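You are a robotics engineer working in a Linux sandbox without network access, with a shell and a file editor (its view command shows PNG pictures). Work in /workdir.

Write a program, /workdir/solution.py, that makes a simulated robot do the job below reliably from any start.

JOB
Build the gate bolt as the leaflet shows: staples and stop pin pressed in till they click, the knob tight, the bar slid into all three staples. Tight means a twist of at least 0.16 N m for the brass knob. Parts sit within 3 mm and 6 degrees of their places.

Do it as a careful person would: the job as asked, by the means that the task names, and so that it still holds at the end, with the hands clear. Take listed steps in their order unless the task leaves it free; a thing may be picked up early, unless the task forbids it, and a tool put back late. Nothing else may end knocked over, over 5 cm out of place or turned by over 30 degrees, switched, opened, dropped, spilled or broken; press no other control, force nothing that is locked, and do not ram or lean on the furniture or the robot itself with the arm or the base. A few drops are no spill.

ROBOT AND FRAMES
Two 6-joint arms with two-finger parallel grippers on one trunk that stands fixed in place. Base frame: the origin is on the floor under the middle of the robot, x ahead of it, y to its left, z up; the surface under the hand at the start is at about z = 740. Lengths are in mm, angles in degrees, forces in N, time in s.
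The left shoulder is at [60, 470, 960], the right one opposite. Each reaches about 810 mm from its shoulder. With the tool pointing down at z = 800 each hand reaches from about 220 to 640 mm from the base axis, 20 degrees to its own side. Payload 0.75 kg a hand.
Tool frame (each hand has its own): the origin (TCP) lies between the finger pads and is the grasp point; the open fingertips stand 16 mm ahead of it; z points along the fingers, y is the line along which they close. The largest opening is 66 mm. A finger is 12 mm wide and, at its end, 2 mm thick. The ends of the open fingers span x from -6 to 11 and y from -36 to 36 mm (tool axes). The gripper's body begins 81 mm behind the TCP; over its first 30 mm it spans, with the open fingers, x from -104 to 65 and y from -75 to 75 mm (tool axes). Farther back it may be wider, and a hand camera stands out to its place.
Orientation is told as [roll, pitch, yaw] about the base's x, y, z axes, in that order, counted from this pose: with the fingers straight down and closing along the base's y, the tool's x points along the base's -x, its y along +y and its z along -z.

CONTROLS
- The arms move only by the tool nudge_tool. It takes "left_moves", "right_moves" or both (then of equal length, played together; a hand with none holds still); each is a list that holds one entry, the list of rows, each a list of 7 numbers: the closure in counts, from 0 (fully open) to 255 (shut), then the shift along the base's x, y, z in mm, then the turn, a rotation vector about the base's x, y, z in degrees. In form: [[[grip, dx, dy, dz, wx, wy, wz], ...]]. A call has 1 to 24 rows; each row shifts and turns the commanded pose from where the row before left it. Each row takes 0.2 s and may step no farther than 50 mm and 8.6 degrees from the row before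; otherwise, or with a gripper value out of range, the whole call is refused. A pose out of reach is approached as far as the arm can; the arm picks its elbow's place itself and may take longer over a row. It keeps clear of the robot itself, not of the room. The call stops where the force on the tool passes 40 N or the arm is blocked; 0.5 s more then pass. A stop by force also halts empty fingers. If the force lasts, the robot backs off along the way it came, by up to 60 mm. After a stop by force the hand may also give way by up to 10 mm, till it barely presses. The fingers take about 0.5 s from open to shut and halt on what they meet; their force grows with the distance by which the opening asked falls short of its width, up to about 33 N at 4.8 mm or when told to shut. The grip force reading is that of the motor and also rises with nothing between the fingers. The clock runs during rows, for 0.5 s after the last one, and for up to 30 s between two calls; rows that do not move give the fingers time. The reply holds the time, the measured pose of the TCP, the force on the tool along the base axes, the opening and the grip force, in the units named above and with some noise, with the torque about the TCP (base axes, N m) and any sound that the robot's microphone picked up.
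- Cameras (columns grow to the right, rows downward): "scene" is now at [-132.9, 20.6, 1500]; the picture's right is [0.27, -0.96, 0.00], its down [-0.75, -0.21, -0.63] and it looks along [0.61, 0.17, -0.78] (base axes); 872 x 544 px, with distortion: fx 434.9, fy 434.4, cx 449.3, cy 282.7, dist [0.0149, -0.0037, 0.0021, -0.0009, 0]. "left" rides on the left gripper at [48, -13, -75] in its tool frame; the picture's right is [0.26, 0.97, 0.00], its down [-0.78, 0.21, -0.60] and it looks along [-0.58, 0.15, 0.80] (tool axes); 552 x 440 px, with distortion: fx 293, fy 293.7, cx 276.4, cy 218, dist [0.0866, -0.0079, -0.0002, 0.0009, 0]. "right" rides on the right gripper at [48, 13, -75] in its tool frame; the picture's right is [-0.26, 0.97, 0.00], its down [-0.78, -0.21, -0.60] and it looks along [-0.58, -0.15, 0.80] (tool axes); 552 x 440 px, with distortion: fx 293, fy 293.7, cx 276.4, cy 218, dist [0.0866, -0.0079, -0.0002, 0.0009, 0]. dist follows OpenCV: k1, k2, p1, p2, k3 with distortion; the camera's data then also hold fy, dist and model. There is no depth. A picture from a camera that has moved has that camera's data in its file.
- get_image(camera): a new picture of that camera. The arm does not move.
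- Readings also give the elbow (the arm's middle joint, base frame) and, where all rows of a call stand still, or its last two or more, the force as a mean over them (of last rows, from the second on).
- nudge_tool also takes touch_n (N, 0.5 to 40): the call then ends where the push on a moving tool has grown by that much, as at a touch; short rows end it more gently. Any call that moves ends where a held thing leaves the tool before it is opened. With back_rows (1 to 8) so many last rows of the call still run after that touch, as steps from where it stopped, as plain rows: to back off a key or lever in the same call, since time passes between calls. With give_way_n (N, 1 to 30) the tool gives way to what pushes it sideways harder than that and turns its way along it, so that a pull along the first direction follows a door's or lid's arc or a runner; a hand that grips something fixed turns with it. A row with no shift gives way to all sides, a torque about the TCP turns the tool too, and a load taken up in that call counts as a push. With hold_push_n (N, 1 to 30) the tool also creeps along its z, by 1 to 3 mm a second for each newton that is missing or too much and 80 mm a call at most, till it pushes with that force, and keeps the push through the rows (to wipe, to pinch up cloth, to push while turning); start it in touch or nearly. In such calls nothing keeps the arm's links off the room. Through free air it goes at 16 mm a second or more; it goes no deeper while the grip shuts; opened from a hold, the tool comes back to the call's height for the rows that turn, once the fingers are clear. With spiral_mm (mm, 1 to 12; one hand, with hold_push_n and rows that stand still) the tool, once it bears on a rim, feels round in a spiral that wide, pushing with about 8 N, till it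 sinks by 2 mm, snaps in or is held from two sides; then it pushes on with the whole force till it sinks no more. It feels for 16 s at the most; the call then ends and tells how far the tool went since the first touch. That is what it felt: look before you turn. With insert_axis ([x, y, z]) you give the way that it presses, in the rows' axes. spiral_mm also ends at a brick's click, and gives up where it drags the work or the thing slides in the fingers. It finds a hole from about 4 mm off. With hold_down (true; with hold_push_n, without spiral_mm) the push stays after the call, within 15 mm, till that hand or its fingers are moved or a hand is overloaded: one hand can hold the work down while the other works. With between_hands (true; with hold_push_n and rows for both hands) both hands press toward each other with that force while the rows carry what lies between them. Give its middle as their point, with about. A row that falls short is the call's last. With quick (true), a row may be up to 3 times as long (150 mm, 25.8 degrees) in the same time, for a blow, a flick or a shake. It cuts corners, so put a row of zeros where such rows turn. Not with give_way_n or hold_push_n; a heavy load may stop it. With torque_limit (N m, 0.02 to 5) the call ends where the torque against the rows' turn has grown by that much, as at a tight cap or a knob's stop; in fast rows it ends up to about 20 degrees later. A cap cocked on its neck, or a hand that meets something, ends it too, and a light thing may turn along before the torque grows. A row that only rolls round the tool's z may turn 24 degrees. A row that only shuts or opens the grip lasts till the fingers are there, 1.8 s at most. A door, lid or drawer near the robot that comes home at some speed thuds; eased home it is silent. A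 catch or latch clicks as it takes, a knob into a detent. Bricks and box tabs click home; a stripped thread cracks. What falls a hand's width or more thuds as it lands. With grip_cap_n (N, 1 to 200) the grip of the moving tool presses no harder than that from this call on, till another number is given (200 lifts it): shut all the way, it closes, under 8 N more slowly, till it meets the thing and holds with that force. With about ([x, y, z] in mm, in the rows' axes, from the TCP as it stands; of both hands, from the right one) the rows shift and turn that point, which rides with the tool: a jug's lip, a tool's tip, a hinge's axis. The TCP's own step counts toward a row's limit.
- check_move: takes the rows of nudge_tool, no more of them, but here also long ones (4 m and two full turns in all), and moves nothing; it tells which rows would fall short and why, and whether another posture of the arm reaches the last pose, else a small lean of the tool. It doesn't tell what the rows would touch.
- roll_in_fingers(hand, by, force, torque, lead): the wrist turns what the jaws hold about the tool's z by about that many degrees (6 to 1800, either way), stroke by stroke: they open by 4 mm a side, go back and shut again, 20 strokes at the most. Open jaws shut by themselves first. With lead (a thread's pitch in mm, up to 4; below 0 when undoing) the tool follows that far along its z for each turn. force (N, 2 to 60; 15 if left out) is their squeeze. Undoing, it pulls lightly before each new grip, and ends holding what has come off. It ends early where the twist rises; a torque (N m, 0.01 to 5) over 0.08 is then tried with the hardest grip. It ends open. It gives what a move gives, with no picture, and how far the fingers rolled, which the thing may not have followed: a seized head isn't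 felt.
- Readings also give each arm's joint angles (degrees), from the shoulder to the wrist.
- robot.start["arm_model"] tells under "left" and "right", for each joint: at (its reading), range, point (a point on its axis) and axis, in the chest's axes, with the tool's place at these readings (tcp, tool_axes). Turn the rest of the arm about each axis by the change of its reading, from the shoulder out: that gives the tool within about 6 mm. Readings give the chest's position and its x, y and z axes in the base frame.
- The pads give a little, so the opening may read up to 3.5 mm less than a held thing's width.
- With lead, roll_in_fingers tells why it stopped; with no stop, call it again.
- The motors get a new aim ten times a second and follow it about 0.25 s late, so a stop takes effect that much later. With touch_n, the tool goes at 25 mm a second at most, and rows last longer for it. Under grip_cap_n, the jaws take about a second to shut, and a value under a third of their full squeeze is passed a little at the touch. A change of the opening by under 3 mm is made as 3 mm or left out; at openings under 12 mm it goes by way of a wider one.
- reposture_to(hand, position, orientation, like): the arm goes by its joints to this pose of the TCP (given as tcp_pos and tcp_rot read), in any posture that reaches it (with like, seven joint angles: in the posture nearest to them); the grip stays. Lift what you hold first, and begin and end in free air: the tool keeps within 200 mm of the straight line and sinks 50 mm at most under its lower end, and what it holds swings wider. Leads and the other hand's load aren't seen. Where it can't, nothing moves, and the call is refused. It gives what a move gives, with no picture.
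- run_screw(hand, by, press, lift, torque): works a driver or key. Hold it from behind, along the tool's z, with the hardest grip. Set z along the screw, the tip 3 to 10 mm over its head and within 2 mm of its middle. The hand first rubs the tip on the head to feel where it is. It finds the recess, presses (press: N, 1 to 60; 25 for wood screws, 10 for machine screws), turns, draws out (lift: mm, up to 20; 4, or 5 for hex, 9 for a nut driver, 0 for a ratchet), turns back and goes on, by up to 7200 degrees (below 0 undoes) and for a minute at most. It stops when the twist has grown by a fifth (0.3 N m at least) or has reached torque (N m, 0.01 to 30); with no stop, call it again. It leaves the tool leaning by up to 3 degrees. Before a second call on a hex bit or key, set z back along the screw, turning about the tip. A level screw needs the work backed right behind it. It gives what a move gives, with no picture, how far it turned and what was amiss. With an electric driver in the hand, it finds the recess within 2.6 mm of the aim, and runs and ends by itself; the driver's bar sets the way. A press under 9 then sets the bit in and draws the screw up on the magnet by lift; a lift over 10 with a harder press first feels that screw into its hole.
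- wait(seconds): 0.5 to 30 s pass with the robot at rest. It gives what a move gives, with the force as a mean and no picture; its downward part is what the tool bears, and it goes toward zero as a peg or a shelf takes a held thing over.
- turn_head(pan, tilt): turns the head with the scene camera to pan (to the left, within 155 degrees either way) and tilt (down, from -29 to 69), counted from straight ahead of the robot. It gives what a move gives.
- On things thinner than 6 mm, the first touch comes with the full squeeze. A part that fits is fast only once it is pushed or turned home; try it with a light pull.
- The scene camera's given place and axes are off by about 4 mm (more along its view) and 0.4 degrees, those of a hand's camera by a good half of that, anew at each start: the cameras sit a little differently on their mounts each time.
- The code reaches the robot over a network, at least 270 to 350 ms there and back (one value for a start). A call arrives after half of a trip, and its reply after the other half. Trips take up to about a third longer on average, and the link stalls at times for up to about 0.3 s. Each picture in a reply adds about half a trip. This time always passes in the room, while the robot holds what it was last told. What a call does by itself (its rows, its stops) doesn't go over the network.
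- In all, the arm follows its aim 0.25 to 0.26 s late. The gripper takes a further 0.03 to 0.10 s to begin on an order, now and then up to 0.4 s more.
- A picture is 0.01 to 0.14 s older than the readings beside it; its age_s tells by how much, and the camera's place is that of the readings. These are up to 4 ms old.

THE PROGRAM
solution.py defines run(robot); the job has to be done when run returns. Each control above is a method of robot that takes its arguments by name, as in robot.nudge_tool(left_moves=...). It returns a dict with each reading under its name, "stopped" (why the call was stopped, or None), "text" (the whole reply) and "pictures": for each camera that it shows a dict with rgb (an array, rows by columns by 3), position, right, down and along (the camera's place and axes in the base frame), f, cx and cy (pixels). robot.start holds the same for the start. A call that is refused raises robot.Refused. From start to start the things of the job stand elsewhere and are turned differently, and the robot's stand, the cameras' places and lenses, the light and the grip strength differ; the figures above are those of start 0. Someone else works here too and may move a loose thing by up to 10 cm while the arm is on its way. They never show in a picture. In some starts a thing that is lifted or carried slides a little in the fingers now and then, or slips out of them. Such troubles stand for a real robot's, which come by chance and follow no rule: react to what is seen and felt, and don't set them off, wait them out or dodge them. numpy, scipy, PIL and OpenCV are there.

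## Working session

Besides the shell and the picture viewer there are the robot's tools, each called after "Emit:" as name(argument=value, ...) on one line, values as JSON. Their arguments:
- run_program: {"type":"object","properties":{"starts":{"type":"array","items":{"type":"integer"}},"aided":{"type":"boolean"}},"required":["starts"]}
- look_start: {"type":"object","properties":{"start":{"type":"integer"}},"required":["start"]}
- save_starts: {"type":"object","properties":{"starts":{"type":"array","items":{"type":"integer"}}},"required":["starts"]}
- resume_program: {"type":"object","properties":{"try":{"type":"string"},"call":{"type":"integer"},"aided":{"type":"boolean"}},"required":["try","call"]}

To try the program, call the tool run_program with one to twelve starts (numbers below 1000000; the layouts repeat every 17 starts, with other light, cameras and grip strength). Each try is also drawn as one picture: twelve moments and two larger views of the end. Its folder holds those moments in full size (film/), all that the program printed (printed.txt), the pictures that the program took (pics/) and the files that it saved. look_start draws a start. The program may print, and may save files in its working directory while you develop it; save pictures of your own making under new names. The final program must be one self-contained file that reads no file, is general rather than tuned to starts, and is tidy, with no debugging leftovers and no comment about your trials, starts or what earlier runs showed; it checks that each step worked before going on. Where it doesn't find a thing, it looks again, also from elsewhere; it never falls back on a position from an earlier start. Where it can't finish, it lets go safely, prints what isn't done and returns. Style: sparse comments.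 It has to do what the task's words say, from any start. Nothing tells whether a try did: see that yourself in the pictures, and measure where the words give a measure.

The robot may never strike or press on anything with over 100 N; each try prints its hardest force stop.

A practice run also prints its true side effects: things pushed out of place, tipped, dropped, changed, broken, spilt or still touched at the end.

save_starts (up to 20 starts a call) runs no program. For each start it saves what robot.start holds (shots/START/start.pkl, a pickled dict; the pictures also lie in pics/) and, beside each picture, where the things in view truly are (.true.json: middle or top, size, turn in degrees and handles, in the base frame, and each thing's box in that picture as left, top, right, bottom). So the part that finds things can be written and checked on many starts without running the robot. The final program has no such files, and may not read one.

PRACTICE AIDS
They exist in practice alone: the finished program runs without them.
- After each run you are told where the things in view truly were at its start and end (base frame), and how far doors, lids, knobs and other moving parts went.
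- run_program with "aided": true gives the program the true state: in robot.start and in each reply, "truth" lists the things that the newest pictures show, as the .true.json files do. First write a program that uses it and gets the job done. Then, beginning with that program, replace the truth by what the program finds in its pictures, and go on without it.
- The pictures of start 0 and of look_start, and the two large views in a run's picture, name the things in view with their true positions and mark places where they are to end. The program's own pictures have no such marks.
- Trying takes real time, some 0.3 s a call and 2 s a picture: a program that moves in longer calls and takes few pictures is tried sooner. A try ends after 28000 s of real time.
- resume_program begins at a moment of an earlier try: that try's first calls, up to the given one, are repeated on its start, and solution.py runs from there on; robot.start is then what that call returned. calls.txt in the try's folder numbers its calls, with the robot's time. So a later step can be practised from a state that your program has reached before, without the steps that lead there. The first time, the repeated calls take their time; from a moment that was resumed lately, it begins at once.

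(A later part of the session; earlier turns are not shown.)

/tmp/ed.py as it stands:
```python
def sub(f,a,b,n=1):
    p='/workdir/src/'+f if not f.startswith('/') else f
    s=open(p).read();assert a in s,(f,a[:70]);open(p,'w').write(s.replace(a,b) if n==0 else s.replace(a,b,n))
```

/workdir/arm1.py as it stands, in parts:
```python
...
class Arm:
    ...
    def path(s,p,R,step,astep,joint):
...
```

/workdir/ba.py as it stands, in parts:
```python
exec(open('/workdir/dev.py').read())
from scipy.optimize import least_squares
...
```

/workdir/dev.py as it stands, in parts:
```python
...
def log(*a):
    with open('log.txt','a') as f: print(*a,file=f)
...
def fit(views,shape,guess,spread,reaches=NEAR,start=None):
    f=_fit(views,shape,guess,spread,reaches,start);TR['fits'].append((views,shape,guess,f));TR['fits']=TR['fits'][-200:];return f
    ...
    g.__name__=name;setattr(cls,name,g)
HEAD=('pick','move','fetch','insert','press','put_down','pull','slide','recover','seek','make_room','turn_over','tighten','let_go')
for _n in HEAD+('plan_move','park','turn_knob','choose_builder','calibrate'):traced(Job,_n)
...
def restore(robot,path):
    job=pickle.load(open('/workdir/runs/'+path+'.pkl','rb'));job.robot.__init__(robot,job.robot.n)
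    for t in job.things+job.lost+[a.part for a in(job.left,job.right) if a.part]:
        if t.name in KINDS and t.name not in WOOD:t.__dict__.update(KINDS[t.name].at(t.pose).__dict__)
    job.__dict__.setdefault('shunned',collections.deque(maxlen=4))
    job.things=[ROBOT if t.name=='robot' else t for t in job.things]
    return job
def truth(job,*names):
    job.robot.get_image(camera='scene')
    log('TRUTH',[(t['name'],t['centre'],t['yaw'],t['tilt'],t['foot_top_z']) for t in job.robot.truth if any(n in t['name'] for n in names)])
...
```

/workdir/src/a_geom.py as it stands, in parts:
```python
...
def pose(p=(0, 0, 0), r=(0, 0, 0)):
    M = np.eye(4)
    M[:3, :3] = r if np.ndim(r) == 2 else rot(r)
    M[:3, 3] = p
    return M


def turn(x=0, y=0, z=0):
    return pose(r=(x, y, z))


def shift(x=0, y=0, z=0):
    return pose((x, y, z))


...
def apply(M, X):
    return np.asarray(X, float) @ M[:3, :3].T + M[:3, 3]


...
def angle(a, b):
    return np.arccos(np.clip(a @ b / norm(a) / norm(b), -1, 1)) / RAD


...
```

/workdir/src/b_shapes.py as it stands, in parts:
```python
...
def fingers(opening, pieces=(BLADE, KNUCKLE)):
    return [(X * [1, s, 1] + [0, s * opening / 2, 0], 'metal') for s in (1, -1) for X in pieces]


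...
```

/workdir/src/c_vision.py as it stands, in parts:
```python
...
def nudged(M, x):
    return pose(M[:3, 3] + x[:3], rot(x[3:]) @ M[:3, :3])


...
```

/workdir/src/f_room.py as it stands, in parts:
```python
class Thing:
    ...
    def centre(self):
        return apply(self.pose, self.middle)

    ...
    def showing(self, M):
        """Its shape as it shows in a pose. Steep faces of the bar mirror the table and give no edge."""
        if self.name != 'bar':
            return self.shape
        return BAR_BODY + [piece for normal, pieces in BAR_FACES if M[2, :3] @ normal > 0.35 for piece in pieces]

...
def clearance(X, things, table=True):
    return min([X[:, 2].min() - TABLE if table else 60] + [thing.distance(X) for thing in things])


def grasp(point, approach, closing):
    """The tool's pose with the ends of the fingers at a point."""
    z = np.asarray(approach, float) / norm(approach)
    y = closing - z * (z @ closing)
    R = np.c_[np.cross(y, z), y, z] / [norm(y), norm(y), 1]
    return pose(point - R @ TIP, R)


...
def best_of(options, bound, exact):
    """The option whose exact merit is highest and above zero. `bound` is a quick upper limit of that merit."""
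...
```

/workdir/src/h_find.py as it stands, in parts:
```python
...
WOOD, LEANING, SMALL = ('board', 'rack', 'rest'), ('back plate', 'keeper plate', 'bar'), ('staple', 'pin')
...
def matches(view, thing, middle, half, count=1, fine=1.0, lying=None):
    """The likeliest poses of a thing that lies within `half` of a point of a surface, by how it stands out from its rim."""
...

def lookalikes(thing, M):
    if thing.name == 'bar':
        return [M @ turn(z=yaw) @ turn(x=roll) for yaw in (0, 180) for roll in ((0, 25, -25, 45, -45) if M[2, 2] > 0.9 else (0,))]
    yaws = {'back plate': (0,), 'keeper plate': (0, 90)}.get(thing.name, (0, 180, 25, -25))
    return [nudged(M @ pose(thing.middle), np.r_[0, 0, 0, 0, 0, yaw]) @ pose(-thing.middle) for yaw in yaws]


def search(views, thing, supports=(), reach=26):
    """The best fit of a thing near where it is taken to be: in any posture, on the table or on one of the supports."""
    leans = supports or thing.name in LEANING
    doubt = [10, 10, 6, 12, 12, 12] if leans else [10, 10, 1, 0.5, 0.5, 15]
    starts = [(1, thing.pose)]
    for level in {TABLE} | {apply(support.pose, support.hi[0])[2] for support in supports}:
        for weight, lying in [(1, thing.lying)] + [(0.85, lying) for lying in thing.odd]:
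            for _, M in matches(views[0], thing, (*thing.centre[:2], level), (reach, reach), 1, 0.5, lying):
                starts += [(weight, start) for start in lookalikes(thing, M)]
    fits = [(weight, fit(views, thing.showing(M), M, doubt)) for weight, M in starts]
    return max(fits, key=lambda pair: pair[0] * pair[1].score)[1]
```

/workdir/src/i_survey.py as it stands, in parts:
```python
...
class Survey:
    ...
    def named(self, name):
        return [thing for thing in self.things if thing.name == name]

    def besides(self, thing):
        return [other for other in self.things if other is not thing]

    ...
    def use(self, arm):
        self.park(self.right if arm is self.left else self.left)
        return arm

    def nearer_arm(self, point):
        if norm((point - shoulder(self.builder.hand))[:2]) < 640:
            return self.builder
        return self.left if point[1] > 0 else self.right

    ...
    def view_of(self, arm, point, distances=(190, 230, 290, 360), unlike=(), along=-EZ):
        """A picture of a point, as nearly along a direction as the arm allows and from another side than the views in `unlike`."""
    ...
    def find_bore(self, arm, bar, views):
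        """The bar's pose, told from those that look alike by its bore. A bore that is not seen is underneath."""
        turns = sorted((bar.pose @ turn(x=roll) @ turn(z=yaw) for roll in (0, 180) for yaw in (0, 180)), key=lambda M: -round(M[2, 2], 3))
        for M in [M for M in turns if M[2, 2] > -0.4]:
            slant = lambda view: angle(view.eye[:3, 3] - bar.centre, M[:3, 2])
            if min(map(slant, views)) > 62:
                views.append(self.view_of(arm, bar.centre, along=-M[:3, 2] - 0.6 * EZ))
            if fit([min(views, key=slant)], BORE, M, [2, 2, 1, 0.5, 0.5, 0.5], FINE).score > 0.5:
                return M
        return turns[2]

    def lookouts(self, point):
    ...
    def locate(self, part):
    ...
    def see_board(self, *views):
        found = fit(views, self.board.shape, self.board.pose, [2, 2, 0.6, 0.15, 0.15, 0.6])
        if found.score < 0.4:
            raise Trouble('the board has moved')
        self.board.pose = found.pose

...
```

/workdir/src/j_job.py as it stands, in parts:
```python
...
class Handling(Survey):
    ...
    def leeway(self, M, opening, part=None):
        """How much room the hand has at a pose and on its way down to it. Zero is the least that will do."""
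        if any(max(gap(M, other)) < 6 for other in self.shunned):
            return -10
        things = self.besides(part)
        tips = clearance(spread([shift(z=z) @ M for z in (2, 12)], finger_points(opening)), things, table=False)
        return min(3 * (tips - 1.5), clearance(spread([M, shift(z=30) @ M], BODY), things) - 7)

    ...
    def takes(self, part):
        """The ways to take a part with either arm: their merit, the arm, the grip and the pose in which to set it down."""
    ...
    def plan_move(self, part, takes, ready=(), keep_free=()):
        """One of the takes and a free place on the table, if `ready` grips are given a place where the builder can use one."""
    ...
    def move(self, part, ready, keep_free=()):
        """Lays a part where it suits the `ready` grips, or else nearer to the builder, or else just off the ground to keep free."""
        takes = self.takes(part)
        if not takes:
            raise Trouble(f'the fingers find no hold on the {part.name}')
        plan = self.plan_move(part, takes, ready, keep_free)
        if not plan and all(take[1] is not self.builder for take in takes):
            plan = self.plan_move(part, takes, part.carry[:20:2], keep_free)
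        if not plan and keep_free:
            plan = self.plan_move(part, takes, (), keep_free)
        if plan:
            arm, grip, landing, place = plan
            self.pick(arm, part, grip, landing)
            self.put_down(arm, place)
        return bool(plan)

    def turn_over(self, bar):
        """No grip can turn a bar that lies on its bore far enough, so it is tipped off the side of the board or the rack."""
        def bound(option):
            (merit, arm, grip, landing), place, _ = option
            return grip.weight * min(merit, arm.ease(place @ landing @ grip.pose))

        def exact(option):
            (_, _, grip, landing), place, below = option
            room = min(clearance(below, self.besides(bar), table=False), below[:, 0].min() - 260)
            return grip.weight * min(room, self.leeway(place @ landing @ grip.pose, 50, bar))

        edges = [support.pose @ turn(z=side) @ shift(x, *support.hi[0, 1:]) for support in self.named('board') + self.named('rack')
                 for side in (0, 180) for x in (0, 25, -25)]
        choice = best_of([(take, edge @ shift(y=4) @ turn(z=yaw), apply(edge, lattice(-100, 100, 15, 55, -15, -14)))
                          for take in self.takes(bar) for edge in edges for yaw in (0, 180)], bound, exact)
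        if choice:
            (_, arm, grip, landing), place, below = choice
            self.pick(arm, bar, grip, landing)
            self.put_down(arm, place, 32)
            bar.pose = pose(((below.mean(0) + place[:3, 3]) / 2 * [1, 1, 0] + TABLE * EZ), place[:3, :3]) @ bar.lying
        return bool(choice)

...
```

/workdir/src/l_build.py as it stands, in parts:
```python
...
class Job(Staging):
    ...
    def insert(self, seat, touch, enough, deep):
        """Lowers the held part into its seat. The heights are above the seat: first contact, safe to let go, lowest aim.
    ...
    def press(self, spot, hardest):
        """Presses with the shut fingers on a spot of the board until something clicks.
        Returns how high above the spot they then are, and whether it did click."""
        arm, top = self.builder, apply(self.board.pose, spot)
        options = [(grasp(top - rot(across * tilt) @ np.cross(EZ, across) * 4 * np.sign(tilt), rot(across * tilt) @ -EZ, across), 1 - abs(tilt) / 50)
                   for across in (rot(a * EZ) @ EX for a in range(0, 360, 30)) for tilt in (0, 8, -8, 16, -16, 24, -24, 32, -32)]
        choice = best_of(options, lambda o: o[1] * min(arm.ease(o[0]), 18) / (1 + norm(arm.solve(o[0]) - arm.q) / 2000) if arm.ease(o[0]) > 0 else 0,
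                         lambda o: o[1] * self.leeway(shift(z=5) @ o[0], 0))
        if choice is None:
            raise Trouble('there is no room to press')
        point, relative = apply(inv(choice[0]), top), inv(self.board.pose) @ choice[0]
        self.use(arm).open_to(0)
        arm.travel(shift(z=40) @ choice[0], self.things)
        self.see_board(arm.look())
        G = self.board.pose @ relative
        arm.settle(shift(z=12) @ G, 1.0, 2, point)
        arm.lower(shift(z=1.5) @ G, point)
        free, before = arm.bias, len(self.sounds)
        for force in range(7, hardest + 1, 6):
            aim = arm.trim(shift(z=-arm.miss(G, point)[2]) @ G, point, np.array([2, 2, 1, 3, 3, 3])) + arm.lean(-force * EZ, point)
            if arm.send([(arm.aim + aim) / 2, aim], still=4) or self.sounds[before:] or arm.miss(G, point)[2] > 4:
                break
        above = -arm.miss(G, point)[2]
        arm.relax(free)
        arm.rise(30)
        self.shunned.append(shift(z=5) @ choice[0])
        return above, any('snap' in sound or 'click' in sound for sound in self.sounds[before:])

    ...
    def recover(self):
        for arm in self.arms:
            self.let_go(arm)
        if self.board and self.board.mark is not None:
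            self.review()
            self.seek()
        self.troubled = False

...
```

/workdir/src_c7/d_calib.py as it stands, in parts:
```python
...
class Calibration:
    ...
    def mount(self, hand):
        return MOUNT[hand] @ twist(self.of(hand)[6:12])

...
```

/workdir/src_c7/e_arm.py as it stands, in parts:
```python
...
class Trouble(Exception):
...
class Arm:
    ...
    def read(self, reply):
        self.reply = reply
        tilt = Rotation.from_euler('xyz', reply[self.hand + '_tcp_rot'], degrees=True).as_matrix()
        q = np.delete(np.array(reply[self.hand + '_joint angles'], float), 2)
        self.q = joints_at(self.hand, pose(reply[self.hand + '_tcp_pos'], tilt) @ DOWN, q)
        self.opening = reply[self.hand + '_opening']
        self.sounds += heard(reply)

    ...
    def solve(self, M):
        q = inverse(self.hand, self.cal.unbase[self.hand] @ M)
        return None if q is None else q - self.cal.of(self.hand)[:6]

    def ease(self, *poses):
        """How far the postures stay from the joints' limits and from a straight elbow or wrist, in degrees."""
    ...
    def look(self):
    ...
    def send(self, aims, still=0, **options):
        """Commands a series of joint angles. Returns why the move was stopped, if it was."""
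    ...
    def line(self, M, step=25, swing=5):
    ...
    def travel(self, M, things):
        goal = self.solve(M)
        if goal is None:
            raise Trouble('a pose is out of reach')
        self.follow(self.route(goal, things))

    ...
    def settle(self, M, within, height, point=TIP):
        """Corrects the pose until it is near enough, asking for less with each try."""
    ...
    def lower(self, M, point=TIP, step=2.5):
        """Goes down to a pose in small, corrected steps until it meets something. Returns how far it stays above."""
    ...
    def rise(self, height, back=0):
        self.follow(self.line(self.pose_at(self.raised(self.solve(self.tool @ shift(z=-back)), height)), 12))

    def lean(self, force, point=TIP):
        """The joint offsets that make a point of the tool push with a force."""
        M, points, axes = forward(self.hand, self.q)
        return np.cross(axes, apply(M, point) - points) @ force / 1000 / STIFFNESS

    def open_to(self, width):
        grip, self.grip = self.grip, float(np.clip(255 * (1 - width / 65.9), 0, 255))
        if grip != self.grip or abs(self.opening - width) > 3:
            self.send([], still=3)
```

View /workdir/v/a.png

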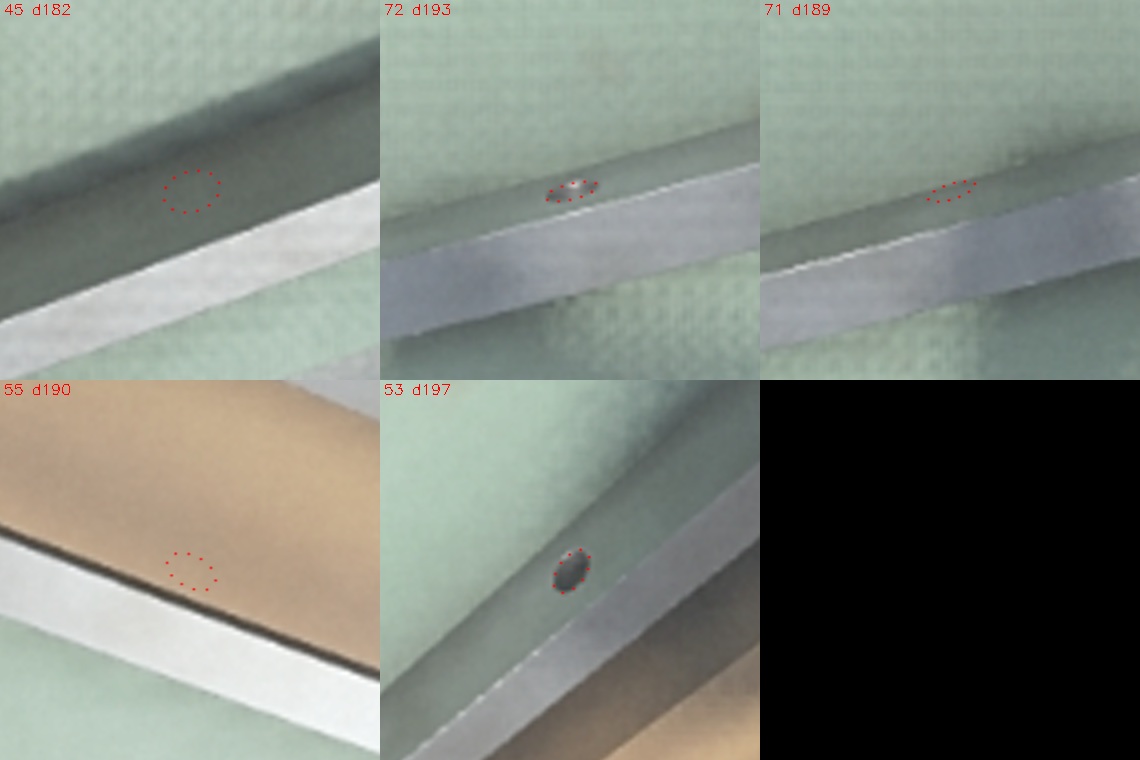

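```bash
cd /workdir && wc -l runs/042_start9/calls.txt; head -2 runs/042_start9/calls.txt; tail -1 runs/042_start9/calls.txt; cat > /tmp/e1.py <<'E'
from ed import sub
s=open('/workdir/src/i_survey.py').read()
a=s.index("        turns = sorted((bar.pose");b=s.index("        return turns[2]\n")+len("        return turns[2]\n")
s=s[:a]+'''        def evidence(M):
            if M[2, 2] < -0.4:
                return 0
            slant = lambda view: angle(view.eye[:3, 3] - bar.centre, M[:3, 2])
            if min(map(slant, views)) > 62 and len(views) < 5:
                views.append(self.view_of(arm, bar.centre, along=-M[:3, 2] - 0.6 * EZ))
            view = min(views, key=slant)
            return (fit([view], BORE, M, [2, 2, 1, 0.5, 0.5, 0.5], FINE).score - 0.4) * max(np.cos(slant(view) * RAD), 0.1)

        return max((bar.pose @ turn(x=roll) @ turn(z=yaw) for roll in (0, 180) for yaw in (0, 180)), key=evidence)
'''+s[b:]
open('/workdir/src/i_survey.py','w').write(s)
s=open('/workdir/src/l_build.py').read()
a=s.index("        options = [(grasp(top - rot(across");b=s.index("        self.see_board(arm.look())\n        G = self.board.pose @ relative")
s=s[:a]+'''        G = self.plan_touch(arm, top)
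        if G is None:
            raise Trouble('there is no room to press')
        point, relative = apply(inv(G), top), inv(self.board.pose) @ G
        self.shunned.append(shift(z=5) @ G)
        self.use(arm).open_to(0)
        arm.travel(shift(z=40) @ G, self.things)
'''+s[b:]
s=s.replace("        self.shunned.append(shift(z=5) @ choice[0])\n","")
open('/workdir/src/l_build.py','w').write(s)
sub('j_job.py',"    def turn_over(self, bar):",'''    def plan_touch(self, arm, top, part=None):
        """A pose with the shut fingers on a point, as upright as the arm and the room allow."""
        options = [(grasp(top - rot(across * tilt) @ np.cross(EZ, across) * 4 * np.sign(tilt), rot(across * tilt) @ -EZ, across), 1 - abs(tilt) / 50)
                   for across in (rot(a * EZ) @ EX for a in range(0, 360, 30)) for tilt in (0, 8, -8, 16, -16, 24, -24, 32, -32)]
        choice = best_of([option for option in options if arm.ease(option[0]) > 0],
                         lambda o: o[1] * min(arm.ease(o[0]), 18) / (1 + norm(arm.solve(o[0]) - arm.q) / 2000),
                         lambda o: o[1] * self.leeway(shift(z=5) @ o[0], 0, part))
        return choice and choice[0]

    def drag(self, part, force=8):
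        """Draws a part that no grip can take into the open, under the shut fingers."""
        arm, X = self.nearer_arm(part.centre), apply(part.pose, part.skin)
        near = X[norm((X - part.centre)[:, :2], axis=1) < 25]
        room = lambda X: min(clearance(X, self.besides(part), table=False), X[:, 0].min() - 250, 30)
        way = max((rot(a * EZ) @ EX * 32 for a in range(0, 360, 20)), key=lambda way: 2 * room(X + way / 4) + room(near + way) + room(X + way))
        top = np.r_[part.centre[:2], near[:, 2].max()]
        G = self.plan_touch(arm, top, part)
        if G is None:
            raise Trouble(f'the fingers find no hold on the {part.name}')
        point = apply(inv(G), top)
        self.use(arm).open_to(0)
        arm.travel(shift(z=30) @ G, self.things)
        arm.settle(shift(z=8) @ G, 1, 2, point)
        arm.lower(shift(z=-3) @ G, point)
        arm.send([arm.aim + q - arm.q + arm.lean(-force * EZ, point) for q in [arm.q] + arm.line(pose(way) @ arm.tool, 3)], still=2)
        part.pose = pose(0.6 * way) @ part.pose
        arm.rise(35)

    def turn_over(self, bar):''')
sub('j_job.py',"""            raise Trouble(f'the fingers find no hold on the {part.name}')
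        plan = self.plan_move(part, takes, ready, keep_free)""","""            self.drag(part)
            return True
        plan = self.plan_move(part, takes, ready, keep_free)""")
sub('/workdir/dev.py',"'turn_over',","'turn_over','drag',")
E
(cd /tmp && python3 e1.py); ./build.sh dev; cat > solution.py <<'E'
import sys;sys.path.insert(0,'/workdir')
from dev import *
def run(robot):
    job=restore(robot,'040_start9/ck_start_the_bar');bar=job.named('bar')[0]
    for k in range(9):
        try:
            job.locate(bar);log('POSTURE',bar.pose[:3,2],bar.centre);truth(job,'bar')
            if abs(bar.pose[2,2])>.9 and job.takes(bar):
                if bar.pose[2,2]>0:bar.pose=bar.pose@turn(x=180)
                log('TURN',job.turn_over(bar))
            else:job.move(bar,bar.mount[:3])
        except Trouble as e:
            log('TROUBLE',e);job.recover()
    for n in('knob','pin'):
        p=job.named(n)[0];job.locate(p);job.drag(p);truth(job,n)
E
```

```text
611 runs/042_start9/calls.txt
1 1.3 s turn_head
2 5.1 s nudge_tool
611 1323.3 s get_image
smoke ok 7
```

Emit:
resume_program(try="040_start9", call=438, aided=true)

```text
start 9: the program ran to its end; ended at 1563 s after 289 calls; force stops 0; side effects: none; picture: runs/043_start9/film.png
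truly, at the start (base frame, mm): oak show board middle [546.0, 180.0, 758.0], turned -101.0 degrees; back plate middle [515.0, 557.0, 756.0], turned 31.0 degrees; keeper plate middle [403.0, 259.0, 742.0], turned 103.0 degrees; slide bar middle [467.0, 371.0, 749.0], turned -4.0 degrees; guide staple middle [317.0, -200.0, 747.0], turned 2.0 degrees; guide staple middle [315.0, 146.0, 747.0], turned 152.0 degrees; guide staple middle [410.0, 146.0, 747.0], turned -149.0 degrees; brass knob middle [384.0, -266.0, 753.0], turned 119.0 degrees; stop pin middle [462.0, -213.0, 748.0], turned -77.0 degrees; staple rack middle [370.0, -80.0, 752.0], turned -90.0 degrees; plate rest middle [460.0, 500.0, 747.0], turned -93.0 degrees
truly, at the end (base frame, mm): oak show board middle [520.0, 214.0, 758.0], turned -95.0 degrees; back plate middle [521.0, 224.0, 770.0], turned -95.0 degrees; keeper plate middle [511.0, 112.0, 770.0], turned -95.0 degrees; slide bar middle [447.0, 223.0, 746.0], turned -95.0 degrees; guide staple middle [511.0, 112.0, 774.0], turned 84.0 degrees; guide staple middle [525.0, 268.0, 774.0], turned 85.0 degrees; guide staple middle [517.0, 179.0, 774.0], turned 85.0 degrees; brass knob middle [387.0, -273.0, 753.0], turned -157.0 degrees; stop pin middle [467.0, -213.0, 748.0], turned 9.0 degrees; staple rack middle [370.0, -80.0, 752.0], turned -90.0 degrees; plate rest middle [460.0, 500.0, 747.0], turned -93.0 degrees
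```

```bash
cd /workdir && grep -E 'POSTURE|TRUTH|TROUBLE|TURN|drag|> move|\*\*\*' runs/043_start9/log.txt | cut -c1-110
```

```text
POSTURE [-0.98  0.   -0.21] [306.45 352.28 748.46]
TRUTH [('slide bar', [306.0, 352.0, 749.0], -90.0, 90, [740.0, 758.0])]
451 > move bar[306 352 748] (grip(z[ 0.  0. -1.],o32,w1.00),grip(z[ 0.  0. -1.],o27,w0.80),grip(z[ 0.  0. -1.]
POSTURE [ 0.01 -0.    1.  ] [318.49 307.81 746.21]
TRUTH [('slide bar', [320.0, 307.0, 746.0], -90.0, 0, [740.0, 752.0])]
TURN True
POSTURE [-0.99  0.08 -0.06] [446.68 222.22 748.86]
TRUTH [('slide bar', [448.0, 220.0, 749.0], 85.0, 90, [740.0, 758.0])]
509 > move bar[447 222 749] (grip(z[ 0.  0. -1.],o32,w1.00),grip(z[ 0.  0. -1.],o27,w0.80),grip(z[ 0.  0. -1.]
  509 > drag bar[447 222 749]
  509-524 drag => None  
POSTURE [-1.    0.08  0.04] [436.47 223.6  748.02]
TRUTH [('slide bar', [438.0, 222.0, 749.0], 85.0, 90, [740.0, 758.0])]
535 > move bar[436 224 748] (grip(z[ 0.  0. -1.],o32,w1.00),grip(z[ 0.  0. -1.],o27,w0.80),grip(z[ 0.  0. -1.]
POSTURE [-0. -0.  1.] [422.79 243.72 745.76]
TRUTH [('slide bar', [424.0, 242.0, 746.0], -89.0, 0, [740.0, 752.0])]
TURN True
POSTURE [-0.93  0.09 -0.35] [457.55 236.25 750.31]
TRUTH [('slide bar', [457.0, 244.0, 749.0], 84.0, 90, [740.0, 758.0])]
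599 > move bar[458 236 750] (grip(z[ 0.  0. -1.],o32,w1.00),grip(z[ 0.  0. -1.],o27,w0.80),grip(z[ 0.  0. -1.]
  599 > drag bar[458 236 750]
  599-616 drag => None  
POSTURE [ 0.22 -0.02 -0.98] [446.95 246.7  745.46]
TRUTH [('slide bar', [447.0, 245.0, 746.0], 86.0, 180, [740.0, 752.0])]
622 > move bar[447 247 745] (grip(z[ 0.  0. -1.],o32,w1.00),grip(z[ 0.  0. -1.],o27,w0.80),grip(z[ 0.  0. -1.]
  622 > drag bar[447 247 745]
  622-636 drag => None  
POSTURE [ 0.08 -0.   -1.  ] [431.69 249.49 744.84]
TRUTH [('slide bar', [433.0, 248.0, 746.0], 87.0, 180, [740.0, 752.0])]
TURN True
POSTURE [ 0.97 -0.09  0.24] [454.6  217.94 749.69]
TRUTH [('slide bar', [454.0, 223.0, 749.0], -95.0, 90, [740.0, 758.0])]
675 > move bar[455 218 750] (grip(z[ 0.  0. -1.],o32,w1.00),grip(z[ 0.  0. -1.],o27,w0.80),grip(z[ 0.  0. -1.]
  675 > drag bar[455 218 750]
  675-690 drag => None  
697 > drag knob[ 384 -265  753]
697-706 drag => None  
TRUTH [('brass knob', [387.0, -273.0, 753.0], -157.0, 90, [736.0, 770.0])]
714 > drag pin[ 461 -211  748]
714-726 drag => None  
TRUTH [('stop pin', [467.0, -213.0, 748.0], 9.0, 90, [737.0, 759.0])]
```

```bash
cd /workdir && cat > /tmp/e1.py <<'E'
from ed import sub
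s=open('/workdir/src/h_find.py').read()
a=s.index("def lookalikes")
s=s[:a]+'''def search(views, thing, supports=(), reach=26):
    """The best fit of a thing near where it is taken to be: in any posture, on the table or on one of the supports."""
    level, leaning = [10, 10, 1, 0.5, 0.5, 15], [10, 10, 6, 12, 12, 12]
    yaws = {'back plate': (0,), 'keeper plate': (0, 90), 'bar': (0, 180)}.get(thing.name, (0, 180, 25, -25))
    starts = [(weight, nudged(M @ pose(thing.middle), np.r_[0, 0, 0, 0, 0, yaw]) @ pose(-thing.middle), level)
              for z in {TABLE} | {apply(support.pose, support.hi[0])[2] for support in supports}
              for weight, lying in [(1, thing.lying)] + [(0.85, lying) for lying in thing.odd]
              for _, M in matches(views[0], thing, (*thing.centre[:2], z), (reach, reach), 1, 0.5, lying) for yaw in yaws]
    if supports or thing.name in LEANING:
        starts += [(0.92 * weight, M @ turn(x=roll), leaning) for weight, M, _ in starts + [(1, thing.pose, None)]
                   for roll in ((0, 25, -25, 45, -45) if thing.name == 'bar' and M[2, 2] > 0.9 else (0,))]
    else:
        starts.append((0.98, thing.pose, level))
    fits = [(weight, fit(views, thing.showing(M), M, doubt)) for weight, M, doubt in starts]
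    return max(fits, key=lambda pair: pair[0] * pair[1].score)[1]
'''
open('/workdir/src/h_find.py','w').write(s)
sub('j_job.py',"def drag(self, part, force=8):","def drag(self, part):")
sub('j_job.py',"arm.lean(-force * EZ, point) for q","arm.lean(-9 * EZ, point) for q")
sub('j_job.py',"@ EX * 32 for a","@ EX * 40 for a")
sub('j_job.py',"pose(0.6 * way) @ part.pose","pose(0.45 * way) @ part.pose")
E
(cd /tmp && python3 e1.py); ./build.sh dev; python3 /tmp/ev.py | tail -3
```

```text
smoke ok 7
None as pin 44 score [0.   0.   0.11 0.17 0.26 0.27 0.29] contrast [-0.01  0.03  0.05  0.11  0.2   0.21  0.21]
040_start6/v0061_examine.pkl pin None 0 {'staple': [0.33, 157.0, 0.47, 13.55], 'pin': [0.47, 99.0, 0.62, 7.43]}
040_start6/v0065_examine.pkl pin None 0 {'staple': [0.37, 158.0, 0.49, 10.89], 'pin': [0.41, 95.0, 0.4, 22.04]}
```

Emit:
run_program(starts=[6,34,39,40,41,43,44,45,47,48,49,50], aided=true)

```text
start 6: the program ran to its end; ended at 2198 s after 946 calls; force stops 0; side effects: none; picture: runs/044_start6/film.png
truly, at the start (base frame, mm): oak show board middle [547.0, -26.0, 758.0], turned 81.0 degrees; back plate middle [443.0, 372.0, 756.0], turned -45.0 degrees; keeper plate middle [417.0, 17.0, 742.0], turned 99.0 degrees; slide bar middle [365.0, 220.0, 746.0], turned 155.0 degrees; guide staple middle [312.0, 82.0, 747.0], turned -98.0 degrees; guide staple middle [386.0, 115.0, 747.0], turned -127.0 degrees; guide staple middle [414.0, -51.0, 747.0], turned -103.0 degrees; brass knob middle [305.0, 46.0, 753.0], turned -88.0 degrees; stop pin middle [353.0, -128.0, 748.0], turned 142.0 degrees; staple rack middle [307.0, -128.0, 752.0], turned -90.0 degrees; plate rest middle [478.0, 377.0, 747.0], turned -65.0 degrees
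truly, at the end (base frame, mm): oak show board middle [465.0, 146.0, 758.0], turned 18.0 degrees; back plate middle [456.0, 143.0, 770.0], turned -162.0 degrees; keeper plate middle [563.0, 178.0, 770.0], turned -162.0 degrees; slide bar middle [484.0, 152.0, 779.0], turned 18.0 degrees; guide staple middle [499.0, 157.0, 774.0], turned -162.0 degrees; guide staple middle [562.0, 178.0, 774.0], turned -162.0 degrees; guide staple middle [413.0, 129.0, 774.0], turned -162.0 degrees; brass knob middle [467.0, 147.0, 797.0], turned 10.0 degrees; stop pin middle [346.0, 108.0, 771.0], turned -134.0 degrees; plate rest middle [478.0, 377.0, 747.0], turned -65.0 degrees
BUILT

start 34: the program ran to its end; ended at 2145 s after 953 calls; force stops 0; side effects: none; picture: runs/044_start34/film.png
truly, at the start (base frame, mm): oak show board middle [558.0, 98.0, 758.0], turned -86.0 degrees; back plate middle [403.0, 539.0, 753.0], turned 66.0 degrees; keeper plate middle [351.0, 355.0, 757.0], turned 44.0 degrees; slide bar middle [515.0, 417.0, 754.0], turned -168.0 degrees; guide staple middle [357.0, 183.0, 747.0], turned 163.0 degrees; guide staple middle [573.0, -258.0, 747.0], turned 4.0 degrees; guide staple middle [314.0, 9.0, 747.0], turned -56.0 degrees; brass knob middle [302.0, -158.0, 753.0], turned -145.0 degrees; stop pin middle [343.0, -347.0, 748.0], turned -59.0 degrees; plate rest middle [381.0, 389.0, 747.0], turned -72.0 degrees; staple rack middle [370.0, -180.0, 752.0], turned -90.0 degrees; leaflet middle [770.0, 124.0, 873.0], turned -96.0 degrees
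truly, at the end (base frame, mm): oak show board middle [541.0, 298.0, 758.0], turned -99.0 degrees; back plate middle [542.0, 308.0, 770.0], turned -99.0 degrees; keeper plate middle [525.0, 197.0, 770.0], turned 81.0 degrees; slide bar middle [538.0, 277.0, 779.0], turned -99.0 degrees; guide staple middle [550.0, 352.0, 774.0], turned 81.0 degrees; guide staple middle [525.0, 197.0, 774.0], turned 82.0 degrees; guide staple middle [536.0, 264.0, 774.0], turned 81.0 degrees; brass knob middle [541.0, 295.0, 797.0], turned 74.0 degrees; stop pin middle [560.0, 422.0, 771.0], turned 109.0 degrees; plate rest middle [381.0, 389.0, 747.0], turned -72.0 degrees; staple rack middle [370.0, -180.0, 752.0], turned -90.0 degrees
BUILT

start 39: the program ran to its end; ended at 2094 s after 896 calls; force stops 0; side effects: none; picture: runs/044_start39/film.png
truly, at the start (base frame, mm): oak show board middle [561.0, 76.0, 758.0], turned -93.0 degrees; back plate middle [429.0, 517.0, 756.0], turned -12.0 degrees; keeper plate middle [331.0, 182.0, 742.0], turned -77.0 degrees; slide bar middle [439.0, 348.0, 756.0], turned 97.0 degrees; guide staple middle [328.0, 82.0, 747.0], turned 113.0 degrees; guide staple middle [445.0, 92.0, 747.0], turned 44.0 degrees; guide staple middle [553.0, -176.0, 747.0], turned -156.0 degrees; brass knob middle [304.0, -191.0, 753.0], turned -82.0 degrees; stop pin middle [435.0, -180.0, 748.0], turned 162.0 degrees; staple rack middle [370.0, -180.0, 752.0], turned -90.0 degrees
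truly, at the end (base frame, mm): oak show board middle [502.0, 159.0, 758.0], turned -127.0 degrees; back plate middle [508.0, 167.0, 770.0], turned -127.0 degrees; keeper plate middle [440.0, 78.0, 770.0], turned -127.0 degrees; slide bar middle [489.0, 142.0, 779.0], turned -128.0 degrees; guide staple middle [535.0, 203.0, 774.0], turned -128.0 degrees; guide staple middle [481.0, 132.0, 774.0], turned -127.0 degrees; guide staple middle [440.0, 78.0, 774.0], turned 53.0 degrees; brass knob middle [500.0, 157.0, 797.0], turned 68.0 degrees; stop pin middle [578.0, 259.0, 771.0], turned 96.0 degrees; plate rest middle [433.0, 418.0, 747.0], turned -83.0 degrees; staple rack middle [370.0, -180.0, 752.0], turned -90.0 degrees
BUILT

start 40: the program ran to its end; ended at 2510 s after 1140 calls; force stops 0; side effects: none; picture: runs/044_start40/film.png
truly, at the start (base frame, mm): oak show board middle [547.0, -26.0, 758.0], turned 81.0 degrees; back plate middle [443.0, 372.0, 756.0], turned -45.0 degrees; keeper plate middle [417.0, 17.0, 742.0], turned 99.0 degrees; slide bar middle [365.0, 220.0, 746.0], turned 155.0 degrees; guide staple middle [312.0, 82.0, 747.0], turned -98.0 degrees; guide staple middle [386.0, 115.0, 747.0], turned -127.0 degrees; guide staple middle [414.0, -51.0, 747.0], turned -103.0 degrees; brass knob middle [305.0, 46.0, 753.0], turned -88.0 degrees; stop pin middle [353.0, -128.0, 748.0], turned 142.0 degrees; staple rack middle [307.0, -128.0, 752.0], turned -90.0 degrees; plate rest middle [478.0, 377.0, 747.0], turned -65.0 degrees
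truly, at the end (base frame, mm): oak show board middle [438.0, 137.0, 758.0], turned 21.0 degrees; back plate middle [429.0, 133.0, 770.0], turned 21.0 degrees; keeper plate middle [534.0, 173.0, 770.0], turned 21.0 degrees; slide bar middle [458.0, 144.0, 779.0], turned 21.0 degrees; guide staple middle [471.0, 149.0, 774.0], turned -159.0 degrees; guide staple middle [387.0, 117.0, 774.0], turned -159.0 degrees; guide staple middle [533.0, 173.0, 774.0], turned -159.0 degrees; brass knob middle [441.0, 138.0, 797.0], turned 14.0 degrees; stop pin middle [321.0, 92.0, 771.0], turned 110.0 degrees; plate rest middle [478.0, 377.0, 747.0], turned -65.0 degrees
BUILT

start 41: the program ran to its end; ended at 2192 s after 911 calls; force stops 0; side effects: none; picture: runs/044_start41/film.png
truly, at the start (base frame, mm): oak show board middle [542.0, -3.0, 758.0], turned -87.0 degrees; back plate middle [515.0, 388.0, 751.0], turned 169.0 degrees; keeper plate middle [430.0, 550.0, 742.0], turned 31.0 degrees; slide bar middle [353.0, 125.0, 746.0], turned 97.0 degrees; guide staple middle [470.0, -386.0, 747.0], turned 83.0 degrees; guide staple middle [302.0, -293.0, 747.0], turned 7.0 degrees; guide staple middle [552.0, -262.0, 747.0], turned 4.0 degrees; brass knob middle [330.0, -43.0, 753.0], turned -73.0 degrees; stop pin middle [325.0, -161.0, 748.0], turned -38.0 degrees; staple rack middle [370.0, -180.0, 752.0], turned -90.0 degrees; plate rest middle [402.0, 354.0, 747.0], turned -99.0 degrees
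truly, at the end (base frame, mm): oak show board middle [502.0, 183.0, 758.0], turned -111.0 degrees; back plate middle [506.0, 192.0, 770.0], turned -111.0 degrees; keeper plate middle [467.0, 88.0, 770.0], turned 69.0 degrees; slide bar middle [496.0, 165.0, 779.0], turned -111.0 degrees; guide staple middle [466.0, 88.0, 774.0], turned 69.0 degrees; guide staple middle [522.0, 235.0, 774.0], turned 69.0 degrees; guide staple middle [490.0, 151.0, 774.0], turned 69.0 degrees; brass knob middle [502.0, 182.0, 797.0], turned 84.0 degrees; stop pin middle [546.0, 300.0, 771.0], turned 119.0 degrees; plate rest middle [402.0, 356.0, 747.0], turned -99.0 degrees; staple rack middle [370.0, -180.0, 752.0], turned -90.0 degrees
BUILT

start 43: the program ran to its end; ended at 2022 s after 957 calls; force stops 0; side effects: none; picture: runs/044_start43/film.png
truly, at the start (base frame, mm): oak show board middle [546.0, 180.0, 758.0], turned -101.0 degrees; back plate middle [515.0, 557.0, 756.0], turned 31.0 degrees; keeper plate middle [403.0, 259.0, 742.0], turned 103.0 degrees; slide bar middle [467.0, 371.0, 749.0], turned -4.0 degrees; guide staple middle [317.0, -200.0, 747.0], turned 2.0 degrees; guide staple middle [315.0, 146.0, 747.0], turned 152.0 degrees; guide staple middle [410.0, 146.0, 747.0], turned -149.0 degrees; brass knob middle [384.0, -266.0, 753.0], turned 119.0 degrees; stop pin middle [462.0, -213.0, 748.0], turned -77.0 degrees; staple rack middle [370.0, -80.0, 752.0], turned -90.0 degrees; plate rest middle [460.0, 500.0, 747.0], turned -93.0 degrees; leaflet middle [829.0, 244.0, 873.0], turned -91.0 degrees
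truly, at the end (base frame, mm): oak show board middle [523.0, 211.0, 758.0], turned -95.0 degrees; back plate middle [524.0, 221.0, 770.0], turned 85.0 degrees; keeper plate middle [514.0, 109.0, 770.0], turned 85.0 degrees; slide bar middle [521.0, 189.0, 779.0], turned -96.0 degrees; guide staple middle [514.0, 109.0, 774.0], turned 84.0 degrees; guide staple middle [529.0, 266.0, 774.0], turned 84.0 degrees; guide staple middle [520.0, 176.0, 774.0], turned 85.0 degrees; brass knob middle [406.0, 219.0, 754.0], turned 90.0 degrees; stop pin middle [462.0, -213.0, 748.0], turned -77.0 degrees; plate rest middle [460.0, 500.0, 747.0], turned -93.0 degrees
GAVE UP set the knob the knob does not go in

start 44: the program ran to its end; ended at 2064 s after 927 calls; force stops 0; side effects: none; picture: runs/044_start44/film.png
truly, at the start (base frame, mm): oak show board middle [525.0, 160.0, 758.0], turned -90.0 degrees; back plate middle [539.0, 494.0, 742.0], turned -62.0 degrees; keeper plate middle [308.0, 307.0, 742.0], turned -174.0 degrees; slide bar middle [330.0, 166.0, 746.0], turned -105.0 degrees; guide staple middle [643.0, 91.0, 747.0], turned 64.0 degrees; guide staple middle [496.0, -123.0, 747.0], turned 115.0 degrees; guide staple middle [412.0, 101.0, 747.0], turned 104.0 degrees; brass knob middle [526.0, -29.0, 753.0], turned -118.0 degrees; stop pin middle [347.0, -261.0, 748.0], turned -58.0 degrees; staple rack middle [370.0, -80.0, 752.0], turned -90.0 degrees; plate rest middle [395.0, 470.0, 747.0], turned -90.0 degrees
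truly, at the end (base frame, mm): oak show board middle [495.0, 193.0, 758.0], turned -86.0 degrees; back plate middle [494.0, 203.0, 770.0], turned 94.0 degrees; keeper plate middle [502.0, 91.0, 770.0], turned -86.0 degrees; slide bar middle [496.0, 174.0, 779.0], turned -87.0 degrees; guide staple middle [497.0, 158.0, 774.0], turned 94.0 degrees; guide staple middle [502.0, 91.0, 774.0], turned 94.0 degrees; guide staple middle [491.0, 248.0, 774.0], turned 94.0 degrees; brass knob middle [495.0, 192.0, 797.0], turned 82.0 degrees; stop pin middle [487.0, 318.0, 771.0], turned 101.0 degrees; plate rest middle [395.0, 470.0, 747.0], turned -90.0 degrees
BUILT

start 45: the program ran to its end; ended at 2839 s after 1285 calls; force stops 0; side effects: none; picture: runs/044_start45/film.png
truly, at the start (base frame, mm): oak show board middle [499.0, 173.0, 758.0], turned -174.0 degrees; back plate middle [313.0, 386.0, 756.0], turned 90.0 degrees; keeper plate middle [575.0, 420.0, 742.0], turned 122.0 degrees; slide bar middle [544.0, 295.0, 746.0], turned -11.0 degrees; guide staple middle [296.0, -182.0, 747.0], turned -157.0 degrees; guide staple middle [316.0, 46.0, 747.0], turned 113.0 degrees; guide staple middle [551.0, 35.0, 747.0], turned 47.0 degrees; brass knob middle [428.0, -216.0, 753.0], turned -139.0 degrees; stop pin middle [303.0, -93.0, 748.0], turned -118.0 degrees; plate rest middle [370.0, 390.0, 747.0], turned -92.0 degrees; staple rack middle [370.0, -180.0, 752.0], turned -90.0 degrees; leaflet middle [794.0, 157.0, 873.0], turned -83.0 degrees
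truly, at the end (base frame, mm): oak show board middle [399.0, 115.0, 758.0], turned -146.0 degrees; back plate middle [407.0, 121.0, 770.0], turned -146.0 degrees; keeper plate middle [315.0, 59.0, 770.0], turned -146.0 degrees; slide bar middle [495.0, 178.0, 777.0], turned 33.0 degrees; guide staple middle [314.0, 58.0, 774.0], turned 33.0 degrees; guide staple middle [544.0, 209.0, 767.0], turned 34.0 degrees; guide staple middle [370.0, 95.0, 774.0], turned -147.0 degrees; brass knob middle [428.0, -216.0, 753.0], turned -139.0 degrees; stop pin middle [303.0, -93.0, 748.0], turned -118.0 degrees; plate rest middle [370.0, 390.0, 747.0], turned -92.0 degrees; staple rack middle [370.0, -180.0, 752.0], turned -90.0 degrees
GAVE UP press the staple home again it went wrong too often

start 47: the program ran to its end; ended at 2120 s after 956 calls; force stops 0; side effects: none; picture: runs/044_start47/film.png
truly, at the start (base frame, mm): oak show board middle [617.0, 202.0, 758.0], turned -89.0 degrees; back plate middle [420.0, 537.0, 756.0], turned -147.0 degrees; keeper plate middle [336.0, 312.0, 742.0], turned -140.0 degrees; slide bar middle [445.0, 275.0, 746.0], turned 62.0 degrees; guide staple middle [374.0, -242.0, 747.0], turned 94.0 degrees; guide staple middle [298.0, 204.0, 747.0], turned 110.0 degrees; guide staple middle [345.0, 131.0, 747.0], turned 34.0 degrees; brass knob middle [434.0, -168.0, 753.0], turned -138.0 degrees; stop pin middle [535.0, -27.0, 748.0], turned 93.0 degrees; staple rack middle [399.0, -62.0, 752.0], turned -96.0 degrees; plate rest middle [431.0, 539.0, 747.0], turned -71.0 degrees
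truly, at the end (base frame, mm): oak show board middle [518.0, 267.0, 758.0], turned -68.0 degrees; back plate middle [515.0, 276.0, 770.0], turned -68.0 degrees; keeper plate middle [558.0, 173.0, 770.0], turned -68.0 degrees; slide bar middle [526.0, 249.0, 779.0], turned -68.0 degrees; guide staple middle [557.0, 173.0, 774.0], turned 112.0 degrees; guide staple middle [498.0, 318.0, 774.0], turned 112.0 degrees; guide staple middle [532.0, 235.0, 774.0], turned 113.0 degrees; brass knob middle [519.0, 266.0, 797.0], turned 143.0 degrees; stop pin middle [471.0, 383.0, 771.0], turned 79.0 degrees; plate rest middle [431.0, 539.0, 747.0], turned -71.0 degrees
BUILT

start 48: the program ran to its end; ended at 2606 s after 1154 calls; force stops 0; side effects: none; picture: runs/044_start48/film.png
truly, at the start (base frame, mm): oak show board middle [511.0, -42.0, 758.0], turned -95.0 degrees; back plate middle [339.0, -6.0, 742.0], turned -122.0 degrees; keeper plate middle [581.0, 233.0, 742.0], turned 152.0 degrees; slide bar middle [351.0, 284.0, 760.0], turned -91.0 degrees; guide staple middle [565.0, -299.0, 747.0], turned 172.0 degrees; guide staple middle [294.0, -302.0, 747.0], turned 124.0 degrees; guide staple middle [296.0, -144.0, 747.0], turned 161.0 degrees; brass knob middle [438.0, -255.0, 753.0], turned 69.0 degrees; stop pin middle [391.0, -118.0, 748.0], turned 118.0 degrees; staple rack middle [370.0, -280.0, 752.0], turned -90.0 degrees; plate rest middle [362.0, 242.0, 747.0], turned -85.0 degrees
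truly, at the end (base frame, mm): oak show board middle [511.0, 372.0, 758.0], turned -95.0 degrees; back plate middle [512.0, 381.0, 770.0], turned -95.0 degrees; keeper plate middle [502.0, 270.0, 770.0], turned 85.0 degrees; slide bar middle [509.0, 352.0, 779.0], turned -95.0 degrees; guide staple middle [502.0, 270.0, 774.0], turned 85.0 degrees; guide staple middle [508.0, 337.0, 774.0], turned -95.0 degrees; guide staple middle [516.0, 426.0, 774.0], turned 85.0 degrees; brass knob middle [511.0, 370.0, 797.0], turned 76.0 degrees; stop pin middle [522.0, 496.0, 771.0], turned 98.0 degrees; staple rack middle [370.0, -280.0, 752.0], turned -90.0 degrees; plate rest middle [362.0, 242.0, 747.0], turned -85.0 degrees
BUILT

start 49: the program ran to its end; ended at 1924 s after 907 calls; force stops 0; side effects: none; picture: runs/044_start49/film.png
truly, at the start (base frame, mm): oak show board middle [566.0, -16.0, 758.0], turned -91.0 degrees; back plate middle [368.0, 379.0, 753.0], turned 49.0 degrees; keeper plate middle [345.0, 174.0, 756.0], turned -176.0 degrees; slide bar middle [593.0, 228.0, 746.0], turned -154.0 degrees; guide staple middle [295.0, -233.0, 747.0], turned 68.0 degrees; guide staple middle [376.0, 41.0, 747.0], turned -43.0 degrees; guide staple middle [458.0, 5.0, 747.0], turned 140.0 degrees; brass knob middle [358.0, -79.0, 753.0], turned 65.0 degrees; stop pin middle [475.0, -229.0, 748.0], turned -83.0 degrees; staple rack middle [370.0, -280.0, 752.0], turned -90.0 degrees; plate rest middle [370.0, 238.0, 747.0], turned -99.0 degrees
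truly, at the end (base frame, mm): oak show board middle [508.0, 214.0, 758.0], turned -100.0 degrees; back plate middle [510.0, 224.0, 770.0], turned 80.0 degrees; keeper plate middle [491.0, 113.0, 770.0], turned 80.0 degrees; slide bar middle [575.0, 200.0, 749.0], turned -102.0 degrees; guide staple middle [490.0, 114.0, 774.0], turned 81.0 degrees; guide staple middle [502.0, 180.0, 774.0], turned 80.0 degrees; guide staple middle [517.0, 268.0, 774.0], turned 81.0 degrees; brass knob middle [358.0, -79.0, 753.0], turned 65.0 degrees; stop pin middle [475.0, -229.0, 748.0], turned -83.0 degrees; staple rack middle [370.0, -280.0, 752.0], turned -90.0 degrees; plate rest middle [370.0, 238.0, 747.0], turned -100.0 degrees
GAVE UP start the bar it went wrong too often

start 50: the program ran to its end; ended at 447 s after 176 calls; force stops 0; side effects: none; picture: runs/044_start50/film.png
truly, at the start (base frame, mm): oak show board middle [590.0, -94.0, 758.0], turned 107.0 degrees; back plate middle [507.0, 357.0, 756.0], turned 96.0 degrees; keeper plate middle [503.0, 173.0, 756.0], turned -54.0 degrees; slide bar middle [326.0, 74.0, 746.0], turned -108.0 degrees; guide staple middle [448.0, -44.0, 747.0], turned -85.0 degrees; guide staple middle [308.0, -97.0, 747.0], turned 122.0 degrees; guide staple middle [569.0, -315.0, 747.0], turned -81.0 degrees; brass knob middle [383.0, -130.0, 753.0], turned 22.0 degrees; stop pin middle [467.0, -168.0, 748.0], turned -15.0 degrees; staple rack middle [353.0, -271.0, 752.0], turned -93.0 degrees; plate rest middle [507.0, 240.0, 747.0], turned -71.0 degrees
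truly, at the end (base frame, mm): oak show board middle [554.0, -238.0, 758.0], turned 84.0 degrees; back plate middle [507.0, 357.0, 756.0], turned 96.0 degrees; keeper plate middle [503.0, 173.0, 756.0], turned -54.0 degrees; slide bar middle [326.0, 74.0, 746.0], turned -108.0 degrees; guide staple middle [448.0, -44.0, 747.0], turned -85.0 degrees; guide staple middle [308.0, -97.0, 747.0], turned 122.0 degrees; guide staple middle [429.0, -312.0, 747.0], turned 90.0 degrees; brass knob middle [383.0, -130.0, 753.0], turned 22.0 degrees; stop pin middle [467.0, -168.0, 748.0], turned -15.0 degrees; staple rack middle [353.0, -271.0, 752.0], turned -93.0 degrees
GAVE UP bring the board within reach it went wrong too often
```

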